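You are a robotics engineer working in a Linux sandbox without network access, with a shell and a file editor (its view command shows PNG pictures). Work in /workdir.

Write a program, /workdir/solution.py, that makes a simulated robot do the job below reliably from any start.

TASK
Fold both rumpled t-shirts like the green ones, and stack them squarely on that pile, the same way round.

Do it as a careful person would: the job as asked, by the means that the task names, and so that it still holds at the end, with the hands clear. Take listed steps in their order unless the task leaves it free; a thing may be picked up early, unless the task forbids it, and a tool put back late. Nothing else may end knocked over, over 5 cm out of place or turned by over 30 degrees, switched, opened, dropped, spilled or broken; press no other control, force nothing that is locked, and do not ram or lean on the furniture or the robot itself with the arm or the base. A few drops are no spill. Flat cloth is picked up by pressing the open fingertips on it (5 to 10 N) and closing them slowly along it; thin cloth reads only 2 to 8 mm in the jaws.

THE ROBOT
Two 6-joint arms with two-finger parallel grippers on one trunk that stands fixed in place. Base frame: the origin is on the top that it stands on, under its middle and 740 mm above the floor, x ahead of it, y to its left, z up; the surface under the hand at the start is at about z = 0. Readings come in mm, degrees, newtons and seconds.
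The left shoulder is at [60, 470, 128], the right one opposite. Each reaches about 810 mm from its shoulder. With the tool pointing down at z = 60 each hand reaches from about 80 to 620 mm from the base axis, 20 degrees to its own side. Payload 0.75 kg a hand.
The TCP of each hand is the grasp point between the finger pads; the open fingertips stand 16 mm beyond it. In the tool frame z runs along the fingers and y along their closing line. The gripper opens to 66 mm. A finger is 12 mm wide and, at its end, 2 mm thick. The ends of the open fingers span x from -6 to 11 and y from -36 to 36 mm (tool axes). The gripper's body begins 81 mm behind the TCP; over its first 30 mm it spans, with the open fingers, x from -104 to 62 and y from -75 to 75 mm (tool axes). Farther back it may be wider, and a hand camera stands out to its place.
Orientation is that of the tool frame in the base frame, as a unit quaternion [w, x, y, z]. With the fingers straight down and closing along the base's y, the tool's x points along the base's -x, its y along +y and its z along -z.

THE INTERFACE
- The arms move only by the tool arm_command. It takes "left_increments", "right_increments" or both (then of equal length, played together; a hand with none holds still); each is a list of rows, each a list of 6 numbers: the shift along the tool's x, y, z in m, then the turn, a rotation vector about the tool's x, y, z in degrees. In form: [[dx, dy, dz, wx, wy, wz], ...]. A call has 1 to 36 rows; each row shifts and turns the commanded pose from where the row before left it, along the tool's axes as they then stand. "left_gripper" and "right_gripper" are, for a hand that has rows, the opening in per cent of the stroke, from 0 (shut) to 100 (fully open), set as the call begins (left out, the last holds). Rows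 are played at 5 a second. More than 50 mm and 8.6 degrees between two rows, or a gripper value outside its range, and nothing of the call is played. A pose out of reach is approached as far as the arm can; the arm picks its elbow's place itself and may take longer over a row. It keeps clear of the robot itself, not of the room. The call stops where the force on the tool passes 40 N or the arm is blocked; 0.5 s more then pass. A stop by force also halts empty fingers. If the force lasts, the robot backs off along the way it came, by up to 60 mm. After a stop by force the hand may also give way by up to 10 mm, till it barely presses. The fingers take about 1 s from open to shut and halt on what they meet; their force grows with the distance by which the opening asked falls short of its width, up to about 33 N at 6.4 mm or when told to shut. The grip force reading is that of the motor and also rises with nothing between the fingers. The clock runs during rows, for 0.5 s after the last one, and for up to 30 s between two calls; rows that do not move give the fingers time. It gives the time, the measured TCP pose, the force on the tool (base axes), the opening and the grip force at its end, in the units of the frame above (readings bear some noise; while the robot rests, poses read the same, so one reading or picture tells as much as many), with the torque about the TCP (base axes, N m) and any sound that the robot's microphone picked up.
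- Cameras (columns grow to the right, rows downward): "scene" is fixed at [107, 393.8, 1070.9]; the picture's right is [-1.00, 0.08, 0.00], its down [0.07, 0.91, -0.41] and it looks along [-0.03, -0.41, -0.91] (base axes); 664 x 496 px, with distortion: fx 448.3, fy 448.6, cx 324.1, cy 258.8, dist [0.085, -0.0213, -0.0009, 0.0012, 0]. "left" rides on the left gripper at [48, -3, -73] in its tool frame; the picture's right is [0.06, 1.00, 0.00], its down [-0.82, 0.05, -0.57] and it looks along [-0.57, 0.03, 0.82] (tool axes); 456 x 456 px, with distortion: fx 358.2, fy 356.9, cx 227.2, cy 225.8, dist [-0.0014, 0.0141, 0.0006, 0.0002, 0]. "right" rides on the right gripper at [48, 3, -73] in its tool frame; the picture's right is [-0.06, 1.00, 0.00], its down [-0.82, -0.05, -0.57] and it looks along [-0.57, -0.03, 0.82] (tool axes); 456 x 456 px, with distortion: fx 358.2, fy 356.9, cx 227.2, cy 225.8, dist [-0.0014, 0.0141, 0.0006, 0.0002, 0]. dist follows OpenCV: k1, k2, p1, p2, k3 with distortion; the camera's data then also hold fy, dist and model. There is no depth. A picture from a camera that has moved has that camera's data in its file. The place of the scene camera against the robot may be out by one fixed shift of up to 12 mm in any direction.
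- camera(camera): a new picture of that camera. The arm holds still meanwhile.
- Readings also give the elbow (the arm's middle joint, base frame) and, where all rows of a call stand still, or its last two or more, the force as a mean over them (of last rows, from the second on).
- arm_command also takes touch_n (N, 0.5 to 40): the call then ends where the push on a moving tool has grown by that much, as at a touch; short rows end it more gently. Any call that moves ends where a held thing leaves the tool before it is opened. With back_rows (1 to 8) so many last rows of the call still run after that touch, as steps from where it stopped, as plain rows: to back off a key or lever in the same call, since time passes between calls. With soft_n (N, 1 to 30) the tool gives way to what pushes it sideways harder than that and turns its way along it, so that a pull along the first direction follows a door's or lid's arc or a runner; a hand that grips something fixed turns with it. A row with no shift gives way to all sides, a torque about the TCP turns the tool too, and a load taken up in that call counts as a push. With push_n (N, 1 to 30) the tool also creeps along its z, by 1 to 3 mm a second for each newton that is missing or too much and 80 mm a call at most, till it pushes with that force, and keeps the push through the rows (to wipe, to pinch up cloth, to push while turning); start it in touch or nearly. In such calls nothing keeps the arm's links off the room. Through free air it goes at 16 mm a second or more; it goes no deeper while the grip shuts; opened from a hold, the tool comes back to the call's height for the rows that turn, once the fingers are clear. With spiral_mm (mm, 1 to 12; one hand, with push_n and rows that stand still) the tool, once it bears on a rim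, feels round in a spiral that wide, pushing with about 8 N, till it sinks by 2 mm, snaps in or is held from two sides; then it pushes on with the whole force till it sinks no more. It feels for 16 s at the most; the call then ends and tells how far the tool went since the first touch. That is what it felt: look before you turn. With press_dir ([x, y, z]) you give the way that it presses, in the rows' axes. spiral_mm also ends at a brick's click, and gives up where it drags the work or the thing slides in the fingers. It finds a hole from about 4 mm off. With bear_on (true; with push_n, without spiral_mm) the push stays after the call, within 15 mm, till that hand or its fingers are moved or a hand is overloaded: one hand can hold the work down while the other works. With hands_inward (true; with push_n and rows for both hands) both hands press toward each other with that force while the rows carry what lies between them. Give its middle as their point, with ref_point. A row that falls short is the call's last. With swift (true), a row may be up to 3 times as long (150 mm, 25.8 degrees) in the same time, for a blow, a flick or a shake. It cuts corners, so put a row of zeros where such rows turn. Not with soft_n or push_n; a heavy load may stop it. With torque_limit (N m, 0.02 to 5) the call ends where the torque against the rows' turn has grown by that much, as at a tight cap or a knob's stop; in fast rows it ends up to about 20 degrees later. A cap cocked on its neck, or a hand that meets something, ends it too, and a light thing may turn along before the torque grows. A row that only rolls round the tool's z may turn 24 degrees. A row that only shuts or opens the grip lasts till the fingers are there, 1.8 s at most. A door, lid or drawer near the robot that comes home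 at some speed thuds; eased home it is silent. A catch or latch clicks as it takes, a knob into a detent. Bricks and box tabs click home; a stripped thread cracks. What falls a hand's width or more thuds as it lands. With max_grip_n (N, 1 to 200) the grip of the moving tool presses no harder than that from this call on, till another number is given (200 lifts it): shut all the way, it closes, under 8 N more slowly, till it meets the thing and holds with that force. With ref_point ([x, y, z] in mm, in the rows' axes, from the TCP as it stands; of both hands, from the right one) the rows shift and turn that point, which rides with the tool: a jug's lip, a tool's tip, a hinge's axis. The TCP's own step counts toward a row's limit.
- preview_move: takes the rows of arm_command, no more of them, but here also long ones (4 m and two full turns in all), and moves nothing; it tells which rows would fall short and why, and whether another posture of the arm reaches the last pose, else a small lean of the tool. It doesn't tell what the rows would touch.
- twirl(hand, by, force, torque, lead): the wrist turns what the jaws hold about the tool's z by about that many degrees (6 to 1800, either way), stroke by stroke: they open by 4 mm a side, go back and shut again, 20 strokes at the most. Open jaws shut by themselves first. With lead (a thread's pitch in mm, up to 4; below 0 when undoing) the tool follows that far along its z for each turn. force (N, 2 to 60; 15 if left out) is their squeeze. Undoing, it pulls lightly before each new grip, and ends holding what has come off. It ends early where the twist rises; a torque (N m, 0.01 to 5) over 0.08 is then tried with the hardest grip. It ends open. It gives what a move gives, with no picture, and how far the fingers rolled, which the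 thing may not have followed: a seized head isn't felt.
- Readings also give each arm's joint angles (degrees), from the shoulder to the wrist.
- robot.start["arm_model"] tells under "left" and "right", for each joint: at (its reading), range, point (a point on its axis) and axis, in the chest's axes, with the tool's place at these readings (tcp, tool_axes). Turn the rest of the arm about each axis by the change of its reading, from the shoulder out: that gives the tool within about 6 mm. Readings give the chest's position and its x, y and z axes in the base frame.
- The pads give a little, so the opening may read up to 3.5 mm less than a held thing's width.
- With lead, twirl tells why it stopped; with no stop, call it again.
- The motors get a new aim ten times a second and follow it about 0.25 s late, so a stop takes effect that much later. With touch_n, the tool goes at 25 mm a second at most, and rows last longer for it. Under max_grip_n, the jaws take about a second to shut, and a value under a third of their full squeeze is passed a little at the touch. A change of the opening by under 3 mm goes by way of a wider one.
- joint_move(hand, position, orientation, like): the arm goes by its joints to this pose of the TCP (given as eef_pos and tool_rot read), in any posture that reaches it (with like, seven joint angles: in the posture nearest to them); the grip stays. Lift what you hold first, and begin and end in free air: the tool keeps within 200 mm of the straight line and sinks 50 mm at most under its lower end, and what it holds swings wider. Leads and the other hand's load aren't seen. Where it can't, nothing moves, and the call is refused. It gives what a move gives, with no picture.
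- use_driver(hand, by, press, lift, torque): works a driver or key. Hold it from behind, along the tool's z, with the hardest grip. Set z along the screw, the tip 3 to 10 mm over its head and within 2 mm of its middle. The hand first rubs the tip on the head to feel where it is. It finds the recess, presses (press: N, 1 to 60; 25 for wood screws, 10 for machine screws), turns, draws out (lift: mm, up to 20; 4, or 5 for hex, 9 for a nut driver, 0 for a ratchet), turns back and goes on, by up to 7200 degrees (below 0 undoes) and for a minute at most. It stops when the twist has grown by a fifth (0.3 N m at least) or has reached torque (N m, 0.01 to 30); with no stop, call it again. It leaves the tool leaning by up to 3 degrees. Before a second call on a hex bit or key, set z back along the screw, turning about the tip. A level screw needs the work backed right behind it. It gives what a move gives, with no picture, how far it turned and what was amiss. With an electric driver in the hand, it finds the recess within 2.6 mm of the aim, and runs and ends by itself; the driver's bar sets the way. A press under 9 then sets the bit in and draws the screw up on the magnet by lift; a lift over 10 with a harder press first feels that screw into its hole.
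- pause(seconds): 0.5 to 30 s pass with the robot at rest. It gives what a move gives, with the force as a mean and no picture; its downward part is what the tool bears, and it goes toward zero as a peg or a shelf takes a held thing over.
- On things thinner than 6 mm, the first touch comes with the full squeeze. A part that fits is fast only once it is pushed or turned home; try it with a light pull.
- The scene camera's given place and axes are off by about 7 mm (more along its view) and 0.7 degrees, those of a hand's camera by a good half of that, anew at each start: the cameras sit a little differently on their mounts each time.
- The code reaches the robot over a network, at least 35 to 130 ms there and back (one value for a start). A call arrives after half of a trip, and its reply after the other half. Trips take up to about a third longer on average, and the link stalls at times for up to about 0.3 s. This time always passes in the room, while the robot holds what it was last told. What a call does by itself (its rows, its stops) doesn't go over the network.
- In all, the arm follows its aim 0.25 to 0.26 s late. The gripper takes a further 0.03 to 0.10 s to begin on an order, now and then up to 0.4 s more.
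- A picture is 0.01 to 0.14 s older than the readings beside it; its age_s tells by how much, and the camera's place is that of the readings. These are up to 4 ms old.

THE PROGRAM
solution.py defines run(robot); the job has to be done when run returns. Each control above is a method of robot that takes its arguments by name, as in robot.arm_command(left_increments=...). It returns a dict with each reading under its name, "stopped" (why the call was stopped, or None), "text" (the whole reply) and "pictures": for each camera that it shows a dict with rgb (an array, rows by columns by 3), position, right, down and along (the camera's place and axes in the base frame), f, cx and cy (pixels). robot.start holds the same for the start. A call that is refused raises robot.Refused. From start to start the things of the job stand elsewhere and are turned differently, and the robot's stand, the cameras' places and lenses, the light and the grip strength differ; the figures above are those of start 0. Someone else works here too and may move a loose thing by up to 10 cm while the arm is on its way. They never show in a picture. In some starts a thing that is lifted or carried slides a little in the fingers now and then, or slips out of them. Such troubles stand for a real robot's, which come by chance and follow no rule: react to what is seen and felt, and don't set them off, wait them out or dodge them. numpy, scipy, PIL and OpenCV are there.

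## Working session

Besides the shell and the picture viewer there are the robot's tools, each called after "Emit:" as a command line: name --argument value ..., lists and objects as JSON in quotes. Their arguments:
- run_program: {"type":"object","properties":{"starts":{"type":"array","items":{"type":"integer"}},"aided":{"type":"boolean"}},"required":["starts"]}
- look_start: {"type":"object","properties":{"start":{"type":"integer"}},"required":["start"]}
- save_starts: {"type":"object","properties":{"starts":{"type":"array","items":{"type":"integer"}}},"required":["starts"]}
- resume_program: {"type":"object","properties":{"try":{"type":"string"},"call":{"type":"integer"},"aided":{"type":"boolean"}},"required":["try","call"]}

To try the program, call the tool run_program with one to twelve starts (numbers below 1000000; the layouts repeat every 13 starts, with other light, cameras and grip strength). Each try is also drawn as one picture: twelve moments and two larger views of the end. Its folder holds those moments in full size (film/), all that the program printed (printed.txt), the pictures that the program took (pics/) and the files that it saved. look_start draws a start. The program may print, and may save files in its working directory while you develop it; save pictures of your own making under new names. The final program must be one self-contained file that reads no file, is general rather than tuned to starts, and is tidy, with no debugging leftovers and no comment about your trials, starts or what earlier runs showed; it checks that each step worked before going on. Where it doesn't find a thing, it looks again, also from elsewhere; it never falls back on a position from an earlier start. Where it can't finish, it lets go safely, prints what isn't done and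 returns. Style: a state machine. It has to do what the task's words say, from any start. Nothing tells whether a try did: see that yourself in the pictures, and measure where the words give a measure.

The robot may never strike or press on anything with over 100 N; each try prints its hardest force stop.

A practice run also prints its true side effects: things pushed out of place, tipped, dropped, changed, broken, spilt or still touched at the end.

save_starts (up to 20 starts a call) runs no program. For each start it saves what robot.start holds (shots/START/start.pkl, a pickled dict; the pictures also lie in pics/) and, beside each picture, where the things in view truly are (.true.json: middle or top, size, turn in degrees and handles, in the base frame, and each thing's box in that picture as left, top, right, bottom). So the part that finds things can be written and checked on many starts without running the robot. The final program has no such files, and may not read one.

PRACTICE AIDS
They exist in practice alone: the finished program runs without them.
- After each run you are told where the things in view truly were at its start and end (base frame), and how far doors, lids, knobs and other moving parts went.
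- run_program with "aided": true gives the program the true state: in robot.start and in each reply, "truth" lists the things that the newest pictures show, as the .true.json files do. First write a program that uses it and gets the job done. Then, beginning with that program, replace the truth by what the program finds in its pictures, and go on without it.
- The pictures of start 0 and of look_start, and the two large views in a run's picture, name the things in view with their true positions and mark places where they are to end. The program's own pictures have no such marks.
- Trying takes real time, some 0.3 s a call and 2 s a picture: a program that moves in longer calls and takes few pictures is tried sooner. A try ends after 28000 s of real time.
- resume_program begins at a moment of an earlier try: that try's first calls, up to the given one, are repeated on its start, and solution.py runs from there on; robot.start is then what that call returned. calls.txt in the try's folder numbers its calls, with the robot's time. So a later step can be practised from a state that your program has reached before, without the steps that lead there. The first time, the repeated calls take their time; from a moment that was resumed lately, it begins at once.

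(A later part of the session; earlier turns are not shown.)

View /workdir/pics/m1.png

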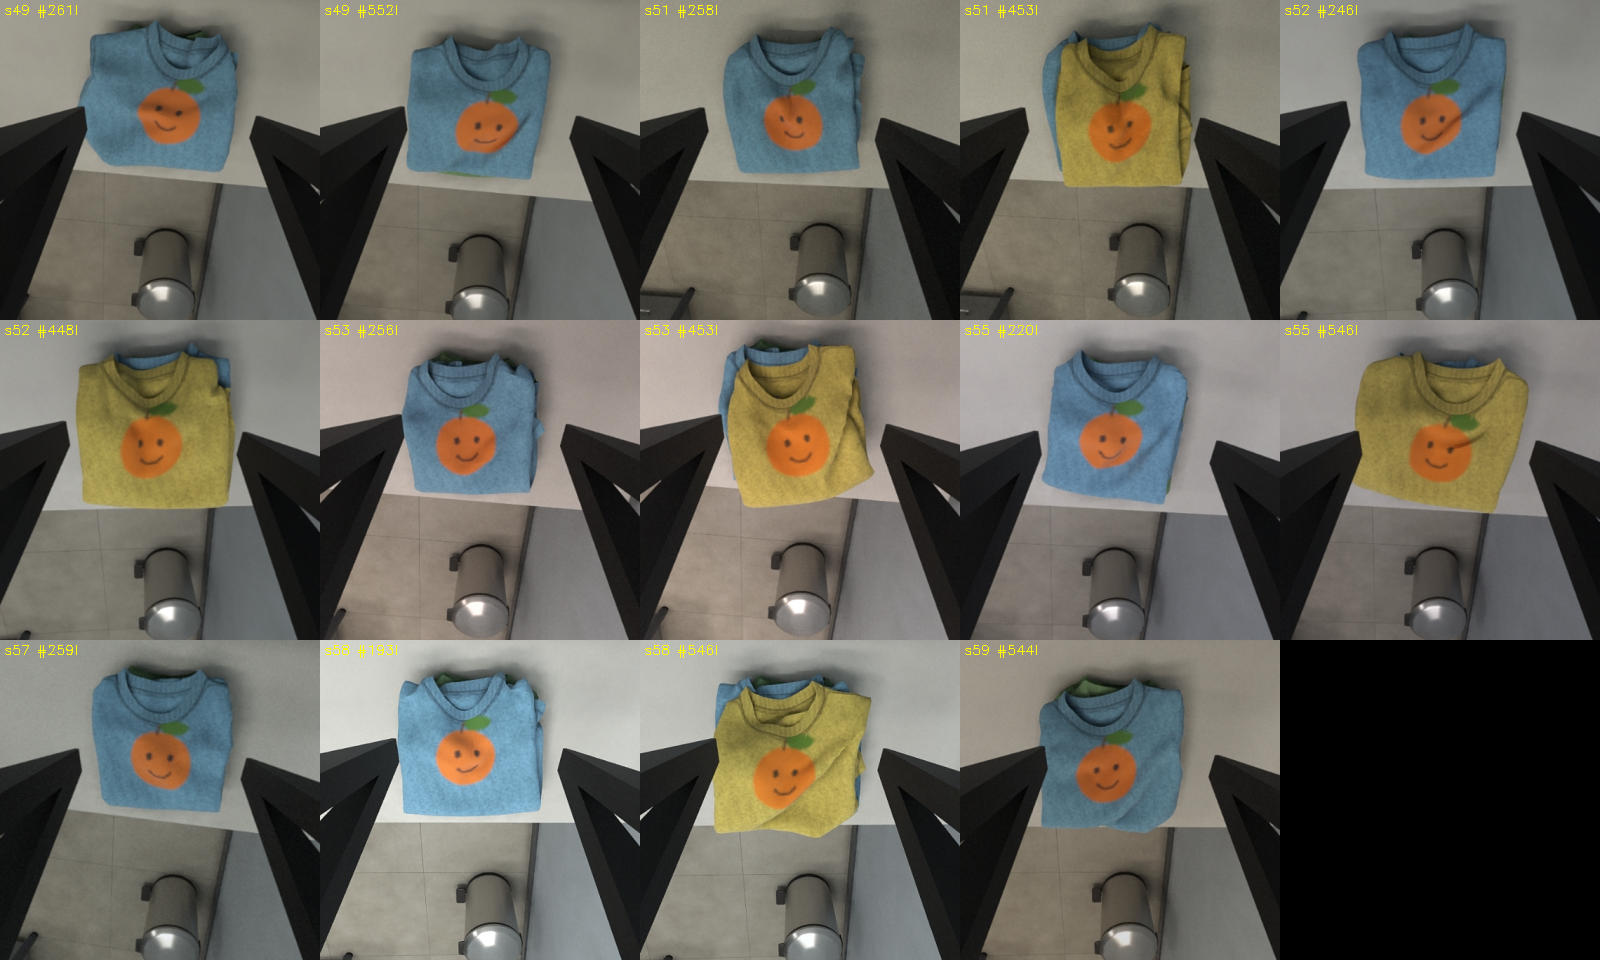

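```bash
cd /workdir; wc -l src/*.py; cat src/f_job.py
```

```text
    55 src/a_head.py
   274 src/b_arms.py
   268 src/c_vision.py
   232 src/d_shape.py
    63 src/dbg.py
    27 src/e1.py
    19 src/e2.py
    18 src/e3.py
    68 src/e4.py
   242 src/e_hands.py
   579 src/f_job.py
    66 src/lib0.py
    16 src/r13.py
    20 src/x1.py
  1947 total


# ---------------------------------------------------------------- the job
# The shirts are laid out and folded on the free table between the trunk, the pile and the table's front edge.

MIDDLE = -58.0
NEAR_LIMIT, FAR_LIMIT, BEYOND_EDGE = 116.0, 460.0, 545.0
WORK_AREA = np.array([[60, 190], [500, 190], [500, -330], [60, -330]], float)
HANGING_PLACE, STRIP_PLACE = np.array([290.0, -70.0]), np.array([228.0, -115.0])
BOARD_X, BOARD_HEADING, STRIP_HEADING = 222.0, 85.0, 15.0
MOST_LAYS, MOST_SETBACKS, MOST_REFOLDS = 24, 16, 2


class Shirt:
    def __init__(self, colour, cloth):
        self.colour = colour
        self.last_seen = MAP_XY[cloth][::97]
        self.frame = None
        self.sides_folded = self.lays = self.opened = self.spreads = self.refolds = self.pulls = 0


class Job:
    """The state machine: each state does one step and returns the next state."""

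    def __init__(self, robot):
        self.robot = robot
        self.hands = Hands(robot)
        self.arms, self.eyes = self.hands.arms, self.hands.eyes
        self.waiting, self.stacked, self.faults = [], [], []
        self.shirt = self.sight = self.pile = self.pile_seen = None
        self.setbacks = []

    # -------- looking

    def look(self, shirt, z=4.0):
        self.sight = self.hands.look(shirt.colour, shirt.last_seen, z)
        shirt.last_seen = MAP_XY[self.sight.cloth][::97]
        return self.sight

    def view_pile(self, colour, z):
        """A view from above of the pile, whose top has this colour."""
        hand = self.pile.hand if self.pile else self.arms.nearest_hand(self.pile_seen)
        for _ in range(3):
            view = self.hands.view_from(hand, self.arms.tipped(hand, self.pile_seen - [45.0, 0.0], 300.0, 0.0, (-15.0, 0.0)))
            cloth = view.sight(colour, z).main_part().cloth
            if area(cloth) < 2000:
                raise Setback("the top of the pile is not what it should be")
            centre = MAP_XY[cloth].mean(axis=0)
            if not 18 < norm(centre - self.pile_seen) < 140:
                break
            self.pile_seen = centre
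        return view

    def survey(self):
        self.waiting = []
        for view in itertools.chain(self.hands.scene_views(evenly(WORK_AREA, 60.0)), self.hands.hand_views()):
            for colour in find_colours(view):
                if all(abs(wrap(heading(colour) - heading(s.colour))) > 25 for s in self.waiting):
                    self.waiting.append(Shirt(colour, view.sight(colour, 20.0).main_part().cloth))
            green = view.sight(GREEN, 30.0).main_part().cloth
            if area(green) > 2000:
                self.pile_seen = MAP_XY[green].mean(axis=0)
            if len(self.waiting) >= 2 and self.pile_seen is not None:
                self.waiting = sorted(self.waiting[:2], key=lambda s: s.last_seen[:, 0].mean())
                return self.measure_pile
        raise Missed("the two shirts and the pile are not all to be seen")

    def measure_pile(self):
        """Sees the pile from above, feels its height, and places it exactly by a close look at its print."""
        arms, hand = self.arms, self.arms.nearest_hand(self.pile_seen)
        scene, above = self.eyes.view("scene"), self.view_pile(GREEN, 35.0)
        self.hands.travel({hand: [pose(self.pile_seen, 80.0, 0.0)]})
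        for _ in range(8):
            top = arms.tips(hand)[2]
            self.hands.press({hand: arms.aim[hand]}, PINCH_PUSH, wait=5)
            if top - arms.tips(hand)[2] < 4:
                break
        top = arms.tips(hand)[2]
        chest = near = above.print_centre(GREEN, top)
        for _ in range(2):
            if near is not None:
                arms.move({hand: [arms.at_height(hand, top + 50), pose(near - [25.0, 0.0], top + 50, 0.0)]})
                near = self.eyes.view(hand).print_centre(GREEN, top)
        if near is None:
            raise Missed("the print on the pile is not to be seen")
        on_map = scene.print_centre(GREEN, top)
        if on_map is not None and norm(near - on_map) < 45:
            self.eyes.learn(hand, near, near - on_map, 4.0)
        cloth = above.sight(GREEN, top - 12).main_part().cloth
        block = min((Block(cloth, angle) for angle in (0, 90, 180, 270)), key=lambda b: b.frame.local(chest)[0])
        self.pile = arms.obstacle = Pile(hand, block, near - chest, top)
        log('pile', self.pile.frame().origin, block.frame.angle, block.size, 'top', top, 'off', near - chest, 'near', near, 'map', on_map, block.frame.local(chest))
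        return self.next_shirt

    def pile_on_map(self):
        return np.array([self.eyes.for_map(self.pile.hand, corner) for corner in self.pile.corners()])

    def next_shirt(self):
        if not self.waiting or len(self.stacked) >= LIMIT:
            return self.finish
        self.shirt = self.waiting.pop(0)
        return self.make_room

    def make_room(self):
        """Draws a shirt that waits its turn out of the work area."""
        for shirt in self.waiting:
            sight = self.look(shirt, 15.0)
            intruding = MAP_XY[sight.cloth & filled([WORK_AREA])]
            if len(intruding) * CELL ** 2 > 600 and shirt.pulls < 3:
                centre = MAP_XY[sight.cloth].mean(axis=0)
                hand = self.arms.nearest_hand(centre)
                self.hands.pinch({hand: Grip(centre, 0.0, 55.0)}, sight, shirt.colour, care=0.0, thickness=25.0, hover=80.0)
                goal = np.array([360.0, np.clip(centre[1] + SIDE[hand] * (np.ptp(intruding[:, 1]) + 40), -510, 510)])
                way = [pose(goal, z, self.arms.aim[hand][3]) for z in (55.0, 35.0)]
                self.hands.carry({hand: [self.arms.at_height(hand, 55.0), *way]})
                self.hands.let_go({hand: np.zeros(2)}, gap=55.0)
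                shirt.last_seen = shirt.last_seen + goal - centre
                shirt.pulls += 1
                return self.make_room
        return self.assess

    # -------- spreading a shirt out

    def assess(self):
        """Sees how open the shirt lies, and picks the step that brings it nearer to lying flat and face down."""
        shirt, sight = self.shirt, self.look(self.shirt)
        if shirt.lays >= MOST_LAYS:
            self.faults.append("a shirt would not lie flat")
            return self.finish
        if area(sight.cloth) < 0.42 * area(filled([PATTERN])) or area(sight.cloth & filled([self.pile_on_map()])) > 3000:
            return self.unfurl
        shirt.frame, overlap = fit_open(sight)
        local = shirt.frame.local(MAP_XY[sight.cloth])
        collar = min(reach(local, 0, side * NECK[1]) - reach(local, 0, side * SHOULDER[1]) for side in (1, -1))
        widths = [reach(local, 1, along) - reach(local, 1, along, -1) for along in (30, 120, 200)]
        lengths = [reach(local, 0, side * NECK[1]) - reach(local, 0, side * SHOULDER[1], -1) for side in (1, -1)]
        sleeves = [np.max(side * local[:, 1]) - HEM[1] for side in (1, -1)]
        log('open?', overlap, shirt.frame.origin, shirt.frame.angle, 'print', area(sight.printed), 'collar', collar, 'widths', np.array(widths), 'lengths', np.array(lengths), 'sleeves', np.array(sleeves))
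        if overlap < 0.8 or collar < 15:
            return self.open_out
        if sight.face_up or abs(wrap(shirt.frame.angle - BOARD_HEADING)) > 15 or not shirt.spreads:
            return self.spread
        if min(widths) < 2 * HEM[1] - 28 or min(lengths) < NECK[0] - 36 or min(sleeves) < 22 - 8 * shirt.spreads:
            return self.open_out
        shirt.sides_folded = shirt.spreads = 0
        return self.fold_side

    def fresh(self, xy):
        """Whether no grip has been tried at this place since the shirt was last laid down."""
        return all(norm(xy - tried) > 35 for tried in self.hands.tried)

    def take_by_tip(self):
        arms, hands = self.arms, self.hands
        options = []
        for tip, inward, share in corners_of(self.sight) + [(deepest(self.sight.cloth), towards(0), 1.0)]:
            hand = arms.nearest_hand(tip)
            grip = {hand: Grip(tip + 12 * inward, heading(inward) + 90, 44.0)}
            cramped = sum(max(0, by) for by in (240 - arms.radius(hand, tip), abs(tip[1]) - 530, 170 - norm(tip), 4 * (tip[0] - FAR_LIMIT)))
            options.append((share + hands.postures(grip, 0.2)[1] / 10000 + cramped / 200 - self.fresh(tip), hand, grip))
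        _, hand, grip = min(options, key=lambda o: o[0])
        hands.pinch(grip, self.sight, self.shirt.colour, care=0.2, thickness=6.0, hover=55.0)
        return hand

    def take_off_pile(self):
        hand, level = self.pile.hand, self.pile.top
        sight = self.look(self.shirt, level + 20)
        grip = {hand: Grip(deepest(sight.cloth & filled([self.pile_on_map()])), 0.0)}
        self.hands.pinch(grip, sight, self.shirt.colour, care=0.0, level=level, thickness=20.0, hover=80.0, push=4.0)
        self.hands.carry({hand: self.arms.at_height(hand, level + 380)})
        return hand

    def unfurl(self):
        """Hangs the shirt from a tip, takes what hung lowest with the other hand, and lays it out between both."""
        arms, hands, colour = self.arms, self.hands, self.shirt.colour
        self.shirt.opened = self.shirt.spreads = 0
        on_pile = area(self.sight.cloth & filled([self.pile_on_map()])) > 0.4 * area(self.sight.cloth)
        hand = self.take_off_pile() if on_pile else self.take_by_tip()
        for turn in range(3):
            other = OTHER[hand]
            self.trail(hand)
            sight = self.eyes.view("scene").sight(colour, 4.0).main_part()
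            holder = self.eyes.for_map(hand, arms.tips(hand))
            tips = [c for c in corners_of(sight) if SIDE[hand] * (holder[1] - c[0][1]) > 100]
            if not tips:
                raise Setback("the shirt's far tip is not to be seen")
            tip, inward, _ = max(tips, key=lambda c: norm(c[0] - holder))
            hands.pinch({other: Grip(tip + 14 * inward, heading(inward) + 90, 44.0)}, sight, colour, care=0.2)
            span = norm(arms.tips("left") - arms.tips("right"))
            log('span', span)
            if span > 385 - 60 * turn or turn == 2:
                break
            hands.let_go({hand: np.zeros(2)}, gap=55.0)
            hand = other
        turn = 90 - heading(arms.tips("left") - arms.tips("right"))
        self.lay({h: arms.aim[h][3] + turn for h in HANDS}, span - 10, 300.0, 175.0, MIDDLE + 25, {h: np.zeros(2) for h in HANDS})
        return self.assess

    def trail(self, hand):
        """Lifts the shirt clear of the table and draws it out along it, so that its lowest tip lies farthest off."""
        arms, other = self.arms, OTHER[hand]
        high, low = {"left": ((300, -160), (145, 220)), "right": ((200, 100), (335, -285))}[hand]
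        twist = arms.aim[hand][3] - arms.bearing(hand, arms.aim[hand])
        away = self.hands.rest(other, evenly(WORK_AREA, 60.0))
        way = [arms.at_height(hand, max(260.0, arms.aim[hand][2])), pose(high, 500.0, arms.bearing(hand, high) + twist, 70.0)]
        self.hands.carry({hand: way, other: [away, away]}, [hand], swing=True, speed=330, swift=True, wait=1)
        self.hands.carry({hand: pose(low, 120.0, arms.bearing(hand, low) + twist)}, wait=2)

    def laid_down(self, where):
        self.shirt.last_seen = evenly(where, 50.0)
        self.shirt.lays += 1
        self.hands.tried.clear()

    def lay(self, yaws, span, height, end, middle, wipes):
        """Stretches the shirt between the hands and draws it back over the table's edge, till they are at x = end."""
        arms, hands = self.arms, self.hands

        def abreast(x, y, z, width, lean=20.0):
            poses = {}
            for h in HANDS:
                xy = self.eyes.for_arm(h, self.eyes.on_map((x, y)) + (0, SIDE[h] * width / 2))
                poses[h] = pose(xy, z, np.clip(yaws[h], arms.bearing(h, xy) - 160, arms.bearing(h, xy) + 160), lean)
            return poses

        def through(*stations):
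            return {h: [station[h] for station in stations] for h in HANDS}

        centre = (arms.aim["left"][:2] + arms.aim["right"][:2]) / 2
        hands.carry(through({h: arms.at_height(h, max(110.0, arms.aim[h][2])) for h in HANDS},
                            abreast(max(centre[0], 300.0), MIDDLE - 20, height, span - 25)))
        hands.carry({h: arms.shifted(h, (0, SIDE[h] * 35)) for h in HANDS}, touch_n=7, speed=25)
        width = norm(self.eyes.for_map("left", arms.tips("left")) - self.eyes.for_map("right", arms.tips("right"))) - 4
        log('stretched', span, width)
        middle = min(middle, self.pile.corners()[:, 1].min() - 45 - width / 2)
        hands.carry(through(abreast(BEYOND_EDGE, MIDDLE, height - 50, width), abreast(BEYOND_EDGE - 10, MIDDLE, 110.0, width),
                            abreast(end + 60, middle, 35.0, width, 12.0), abreast(end, middle, 12.0, width, 12.0)))
        hands.let_go(wipes)
        self.laid_down(WORK_AREA)

    def best_hold(self, points, face_up):
        """For two points of the edge, each with the direction into the cloth: the grips and the points by hand, or None.

        Which hand takes which point decides whether the shirt is turned over; face_up tells how it should come to lie.
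        """
        choices = []
        for pair in (points, points[::-1]):
            grips = {h: Grip(xy + 16 * inward, heading(inward) + 90) for h, (xy, inward) in zip(HANDS, pair)}
            line = pair[0][0] - pair[1][0]
            cost = self.hands.postures(grips, 0.7)[1] + 0.5 * wrap(heading(line) - 90) ** 2
            turns_over = (self.shirt.last_seen.mean(axis=0) - pair[0][0]) @ across(line) > 0
            if cost < 8500:
                choices.append((cost + 3000 * ((self.sight.face_up != turns_over) != face_up), grips, pair))
        return min(choices, key=lambda c: c[0])[1:] if choices else None

    def hold_and_lay(self, grips, pair, inward_heading, span, height, end):
        self.hands.pinch(grips, self.sight, self.shirt.colour, care=0.7)
        line = self.arms.tips("left")[:2] - self.arms.tips("right")[:2]
        yaws = {}
        for h, (_, inward) in zip(HANDS, pair):
            relative = wrap(heading(inward) - heading(-SIDE[h] * line))
            wanted = -SIDE[h] * 90 + np.sign(relative) * (90 - inward_heading)
            yaws[h] = self.arms.aim[h][3] + wrap(wanted - heading(inward))
        self.lay(yaws, span, height, end, MIDDLE, {h: -22 * towards(-SIDE[h] * inward_heading) for h in HANDS})

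    def open_out(self):
        """Lays a doubled shirt out again, by its hem if both corners show, or else by what brings them to light."""
        lie = find_lies(self.sight)[0]
        corners = [c for c in corners_of(self.sight) if self.fresh(c[0])]
< truncated lines 284-330 >
...0 - 90), board.angle + side * face * 90
            poses, cost = hands.postures(grips, 1.5)
            if poses and abs(line - 90) <= 110:
                yaws = {h: p[3] - line - wrap(p[3] - line, 180.0) for h, p in poses.items()}
                if arms.can_follow(drape(yaws, new_line)):
                    choices.append((cost, grips, yaws, line, new_line))
        if not choices:
            return self.open_out
        _, grips, yaws, line, new_line = min(choices, key=lambda c: c[0])
        log('spread hold', hold, line, new_line, board.origin)
        hands.pinch(grips, self.sight, self.shirt.colour, care=1.5)
        hands.carry(stations(yaws, 2 * hold - 22, (frame.place((drop - 70, 0)), 130, line),
                             (self.eyes.on_map(HANGING_PLACE), drop + 60, (line + new_line) / 2),
                             (board.place((60, -25)), drop + 50, new_line)))
        hands.trace(stations(yaws, 2 * hold - 4, (board.place((-30, -5)), drop + 25, new_line)), wait=2)
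        hands.trace(drape(yaws, new_line), speed=200)
        hands.let_go({h: 32 * board.ahead for h in HANDS})
        self.laid_down(board.place(PATTERN))
        self.shirt.spreads += 1
        return self.assess

    # -------- folding

    def fold_side(self):
        """Takes a cuff and the corner of the hem below it, and turns that side over onto the back."""
        arms, hands, shirt = self.arms, self.hands, self.shirt
        side = (-1, 1)[shirt.sides_folded]
        shirt.frame = frame = side_frame(self.look(shirt), shirt.frame, side)
        log('frame', frame.origin, frame.angle)
        local = frame.local(MAP_XY[self.sight.cloth])
        crease = self.pile.block.size[1] / 2 + 2
        if shirt.sides_folded:
            first_crease = [-reach(local, 1, along, -1) for along in (20, 110, 200, 290)]
            log('other side', np.array(first_crease))
            if max(abs(c - crease) for c in first_crease) > 35:
                raise Setback("the first side did not stay folded")
            crease += np.clip(crease - np.mean(first_crease), -6, 12)
        inward = -side * frame.aside
        grips = {h: edge_grip(frame.place((along, reach(local, 1, along, side))), inward, 30.0, gap=36.0, slant=3.0, follow=1.2)
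                 for h, along in zip(HANDS, (CUFF_TOP[0] - 18, 22.0))}
        hands.pinch(grips, self.sight, shirt.colour, care=2.0)
        ways = {}
        for h, grip in grips.items():
            at_cuff = h == "left"
            flap = side * frame.local(grip.held)[1] - crease - (0 if at_cuff else 4)
            height = hands.floor[h] + 15 + 5 * shirt.sides_folded * at_cuff
            end = arms.tipped(h, grip.held + 2 * flap * inward + hands.offset[h], height, arms.aim[h][3], arms.tilt(h) - 25 * inward)
            ways[h] = arc(arms.measured(h), end, 0.62 * flap + 18)
        hands.trace(ways, speed=160)
        hands.let_go({h: 30 * inward for h in HANDS})
        shirt.sides_folded += 1
        return self.fold_side if shirt.sides_folded < 2 else self.swing_strip

    def find_strip(self):
        """The frame of the shirt if it lies as a straight strip, or else None."""
        strip = Block(self.look(self.shirt, 8.0).cloth, self.shirt.frame.angle)
        log('strip', strip.frame.origin, strip.frame.angle, strip.size, strip.sticks_out, strip.full, np.array([[reach(strip.frame.local(MAP_XY[self.sight.cloth]), 1, u, s) for u in (-160, -80, 0, 80, 140)] for s in (1, -1)]))
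        sized = np.abs(strip.size - (NAPE[0], self.pile.block.size[1])).max() < 30
        return strip.frame if sized and strip.sticks_out < 30 and strip.full > 0.9 else None

    def swing_strip(self):
        """Slides the strip round under the open fingertips, to where both hands get at its shoulders."""
        arms, hands = self.arms, self.hands
        frame = self.find_strip()
        if frame is None:
            return self.assess
        spots = {h: (SIDE[h] * 135.0, 0.0) for h in HANDS}
        hands.touch_down({h: Grip(frame.place(spots[h]), frame.angle + 90, STROKE) for h in HANDS}, self.sight, self.shirt.colour,
                         thickness=12.0, hover=45.0, push=3.0)
        place, turn = self.eyes.on_map(STRIP_PLACE), wrap(STRIP_HEADING - frame.angle)
        ways = {h: [] for h in HANDS}
        for share, h in itertools.product((0.1, 0.4, 0.7, 1), HANDS):
            goal = Frame(frame.origin + share * (place - frame.origin), frame.angle + share * turn)
            ways[h].append(arms.shifted(h, goal.place(1.04 * np.array(spots[h])) - frame.place(spots[h])) + [0, 0, 0, share * turn, 0, 0])
        hands.press(ways, 3.0, speed=80)
        arms.move({h: arms.shifted(h, z=70) for h in HANDS})
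        self.shirt.frame = Frame(place, STRIP_HEADING)
        return self.fold_in_half

    def fold_in_half(self):
        """Takes the strip by its shoulders, draws it away from the trunk, and turns its upper half over onto the lower."""
        arms, hands = self.arms, self.hands
        frame = self.find_strip()
        if frame is None:
            return self.assess

        def hem_of(points):
            return np.median([reach(points, 0, aside, -1) for aside in (-50, 0, 50)])

        local = frame.local(MAP_XY[self.sight.cloth])
        hem, neck = hem_of(local), local[:, 0].max()
        grips = {}
        for h in HANDS:
            aside = reach(local, 1, neck - 70, SIDE[h]) - SIDE[h] * 20
            grips[h] = edge_grip(frame.place((reach(local, 0, aside), aside)), -frame.ahead, 33.0, gap=42.0, slant=3.0, follow=1.0)
        hands.pinch(grips, self.sight, self.shirt.colour, care=3.0, thickness=8.0, push=5.0, twists=(-130, 130))
        start = {h: arms.measured(h) for h in HANDS}
        hands.carry({h: [arms.shifted(h, along * frame.ahead - 2 * SIDE[h] * frame.aside, up) for along, up in ((25, 35), (125, 115))]
                     for h in HANDS}, speed=150)
        towed = self.eyes.view("scene").sight(self.shirt.colour, 8.0).cloth & morph(self.sight.cloth, cv2.MORPH_DILATE, 40)
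        local = frame.local(MAP_XY[towed])
        drawn = hem_of(local) - hem
        log('drawn', drawn)
        sides = [reach(local, 1, hem + drawn + 45, side) for side in (1, -1)]
        middle = np.mean(sides) if np.ptp(sides) > self.pile.block.size[1] - 30 else 0.0
        drawn = np.clip(drawn, 125, 185)
        overlap = np.clip(2 * self.pile.block.size[0] + 36 - (neck - hem), 20, 28)
        ways = {}
        for h, grip in grips.items():
            along, aside = frame.local(grip.held)
            end = frame.place((drawn + hem - overlap + neck - along, middle + aside - SIDE[h])) + hands.offset[h]
            end = arms.tipped(h, end, hands.floor[h] + 20, arms.aim[h][3], arms.tilt(h) + 12 * frame.ahead)
            ways[h] = arc(start[h] + np.r_[drawn * frame.ahead, 0, 0, 0, 0], end, 130.0)[1:]
        log('half', hem, neck, overlap, 'drawn', drawn, middle, {h: frame.local(g.held).round().tolist() for h, g in grips.items()})
        hands.trace(ways, speed=170)
        hands.let_go({h: -40 * frame.ahead for h in HANDS})
        self.shirt.frame = Frame(frame.origin, frame.angle + 180)
        return self.aim_at_pile

    # -------- stacking

    def flaw(self, packet, sight, leeway=0.0):
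        """What keeps this folded shirt from being like those on the pile, or None."""
        if np.abs(packet.size - self.pile.block.size - (2, 7)).max() > 21:
            return "is not the size of the green ones"
        if packet.sticks_out > 17 or packet.full < 0.92:
            return "is not folded square"
        if area(sight.printed) < 2500 or abs(packet.frame.local(MAP_XY[sight.printed].mean(axis=0))[1]) > 22 + leeway:
            return "does not show its front in the middle"
        return None

    def refold(self):
        """Whether the shirt may be folded once more."""
        self.shirt.refolds += 1
        return self.shirt.refolds <= MOST_REFOLDS

    def over_pile(self, hand, xy, height, yaw, tilt):
        """The pose at this place of the next shirt on the pile. At full stretch the far arm cannot tip its hand sideways."""
        pile = self.pile
        p = self.arms.tipped(hand, pile.goal().place(xy) + pile.offsets[hand], pile.top + height, yaw, tilt)
        return p if hand == pile.hand else pose(p, *p[2:5])

    def aim_at_pile(self):
        """Holds each hand over its corner of the pile, to see what its readings are out by where it will let the shirt go."""
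        pile = self.pile
        above = self.view_pile(pile.top_colour, pile.top).sight(pile.top_colour, pile.top - 12).main_part()
        log('pile again', Block(above.cloth, pile.block.frame.angle).frame.origin - pile.top_block.frame.origin, Block(above.cloth, pile.block.frame.angle).size)
        pile.follow(Block(above.cloth, pile.block.frame.angle))
        for hand in (pile.hand, OTHER[pile.hand]):
            corner = (pile.block.size / 2 + (-12, 6)) * (1, -SIDE[hand])
            for _ in range(2):
                p = self.over_pile(hand, corner, 40.0, wrap(pile.goal().angle + 180), (0.0, 0.0))
                near = self.hands.view_from(hand, p + [0, 0, 55, 0, 0, 0], p).sight(pile.top_colour, pile.foot + 5)
                offset, agreement = match(near, above, self.arms.tips(hand)[:2], pile.offsets[hand], 35.0)
                log('aim', hand, pile.offsets[hand], offset, agreement, self.arms.measured(hand))
                if agreement > 0.88:
                    change, pile.offsets[hand] = norm(offset - pile.offsets[hand]), offset
                    if change < 25:
                        break
        return self.stack

    def stack(self):
        """Takes the folded shirt by both sides near its open end, and drapes it onto the pile from the far edge."""
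        arms, hands, pile = self.arms, self.hands, self.pile
        packet = Block(self.look(self.shirt, 12.0).cloth, self.shirt.frame.angle)
        flaw = self.flaw(packet, self.sight, leeway=10.0)
        log('packet', packet.frame.origin, packet.frame.angle, packet.size, packet.sticks_out, packet.full, flaw)
        if flaw and (self.refold() or packet.size.max() > 260):
            return self.unfurl
        frame, goal = packet.frame, pile.goal()
        local = frame.local(MAP_XY[self.sight.cloth])
        along = packet.size[0] / 2 - 52
        grips = {h: edge_grip(frame.place((along, reach(local, 1, along, -SIDE[h]))), SIDE[h] * frame.aside,
                              33.0, gap=45.0, slant=11.0, follow=0.7) for h in HANDS}
        hands.pinch(grips, self.sight, self.shirt.colour, rock=12.0, care=10.0, thickness=12.0, hover=45.0, push=5.0, twists=(-70, 115))
        turn, drop = wrap(goal.angle - frame.angle), along + packet.size[0] / 2
        grasps = {h: (arms.aim[h][3] + turn, turned(arms.tilt(h), turn)) for h in HANDS}

        def stations(*rows):
            return {h: [self.over_pile(h, frame.local(grips[h].held) - (back * drop, 2 * SIDE[h]), 21 + up * drop, *grasps[h])
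                        for back, up in rows] for h in HANDS}

        hands.carry({h: [arms.shifted(h, -0.1 * drop * frame.ahead, 0.5 * drop),
                         arms.shifted(h, -0.6 * drop * frame.ahead, pile.top + drop + 65)] for h in HANDS}, speed=150)
        hands.trace(stations((0.35, 1.35)), speed=170)
        if P.get('peek'): peek(self, 'scene')
        hands.trace(stations((0.75, 1.15)), speed=120, wait=1)
        hands.trace(stations((0.62, 0.7), (0.3, 0.45), (0.05, 0.2), (0, 0.05), (0, 0)), speed=120)
        if P.get('peek'): peek(self, 'scene')
        for hand, rise in ((OTHER[pile.hand], 16.0), (pile.hand, 6.0)):
            hands.let_go({hand: -35 * SIDE[hand] * goal.aside}, gap=26.0, rise=rise)
        self.laid_down(self.pile_on_map())
        return self.check_stack

    def check_stack(self):
        pile, colour = self.pile, self.shirt.colour
        self.hands.park(self.shirt.last_seen, [OTHER[pile.hand]])
        height = pile.top + pile.SHIRT_HEIGHT
        sight = self.view_pile(colour, height).sight(colour, height - 12).main_part()
        block = Block(sight.cloth, pile.block.frame.angle)
        edges = np.percentile(pile.block.frame.local(outline(sight.cloth)), (4, 96), axis=0)
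        flaw = self.flaw(block, sight)
        if np.abs(np.abs(edges) - pile.block.size / 2 - 2).max() > 23:
            flaw = "does not lie squarely on the pile"
        log('stacked', pile.block.frame.local(block.frame.origin), wrap(block.frame.angle - pile.block.frame.angle), block.size, block.sticks_out, block.full, np.abs(edges) - pile.block.size / 2, flaw)
        if flaw and self.refold():
            return self.assess
        if flaw:
            self.faults.append(f"a stacked shirt {flaw}")
        pile.add(colour, block)
        self.stacked.append(self.shirt)
        return self.next_shirt

    # -------- setbacks and the end

    def after_setback(self, state, why):
        log('SETBACK', repr(why))
        self.setbacks.append((state, why))
        return self.recover if len(self.setbacks) <= MOST_SETBACKS + 2 else None

    def recover(self):
        """Puts down what the hands hold, and goes back to the step that can mend things."""
        state, why = next(s for s in reversed(self.setbacks) if s[0] != self.recover)
        if P.get('peeks'): peek(self, 'scene')
        self.hands.set_down(HANGING_PLACE)
        if len(self.setbacks) >= MOST_SETBACKS or state == self.finish:
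            self.faults.append(str(why))
            return self.finish
        if state in (self.survey, self.measure_pile):
            return self.survey
        if state == self.make_room:
            return state
        checks_first = state in (self.swing_strip, self.fold_in_half, self.stack)
        may_repeat = checks_first or (state == self.fold_side and isinstance(why, Missed))
        return state if may_repeat and [s for s, _ in self.setbacks[-4:]].count(state) < 4 else self.assess

    def finish(self):
        self.hands.park(evenly(self.pile_on_map() if self.pile else WORK_AREA, 30.0))
        if P.get('peeks'): peek(self, 'scene')
        return None

    def report(self):
        if len(self.stacked) < 2:
            print(f"Not done: only {len(self.stacked)} of the 2 shirts folded and stacked.")
        for fault in self.faults:
            print(f"Not done: {fault}.")


def run(robot):
    robot = Spy(robot)
    if RESUME:
        job, state = RESUME(robot) if callable(RESUME) else restore(robot, RESUME)
    else:
        job = Job(robot)
        state = job.survey
    while state:
        log('STATE', state.__name__)
        dump(job, state)
        P['peek'] = P.get('peeks', {}).get(state.__name__, 0)
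        try:
            state = state()
        except (Setback, robot.Refused) as why:
            state = job.after_setback(state, why)
        if (robot.last['clock'] > MAXCLOCK or state and state.__name__ in P.get('stop', ())) and state and state not in (job.finish, job.recover, job.check_stack):
            state = job.finish
    job.report()
```

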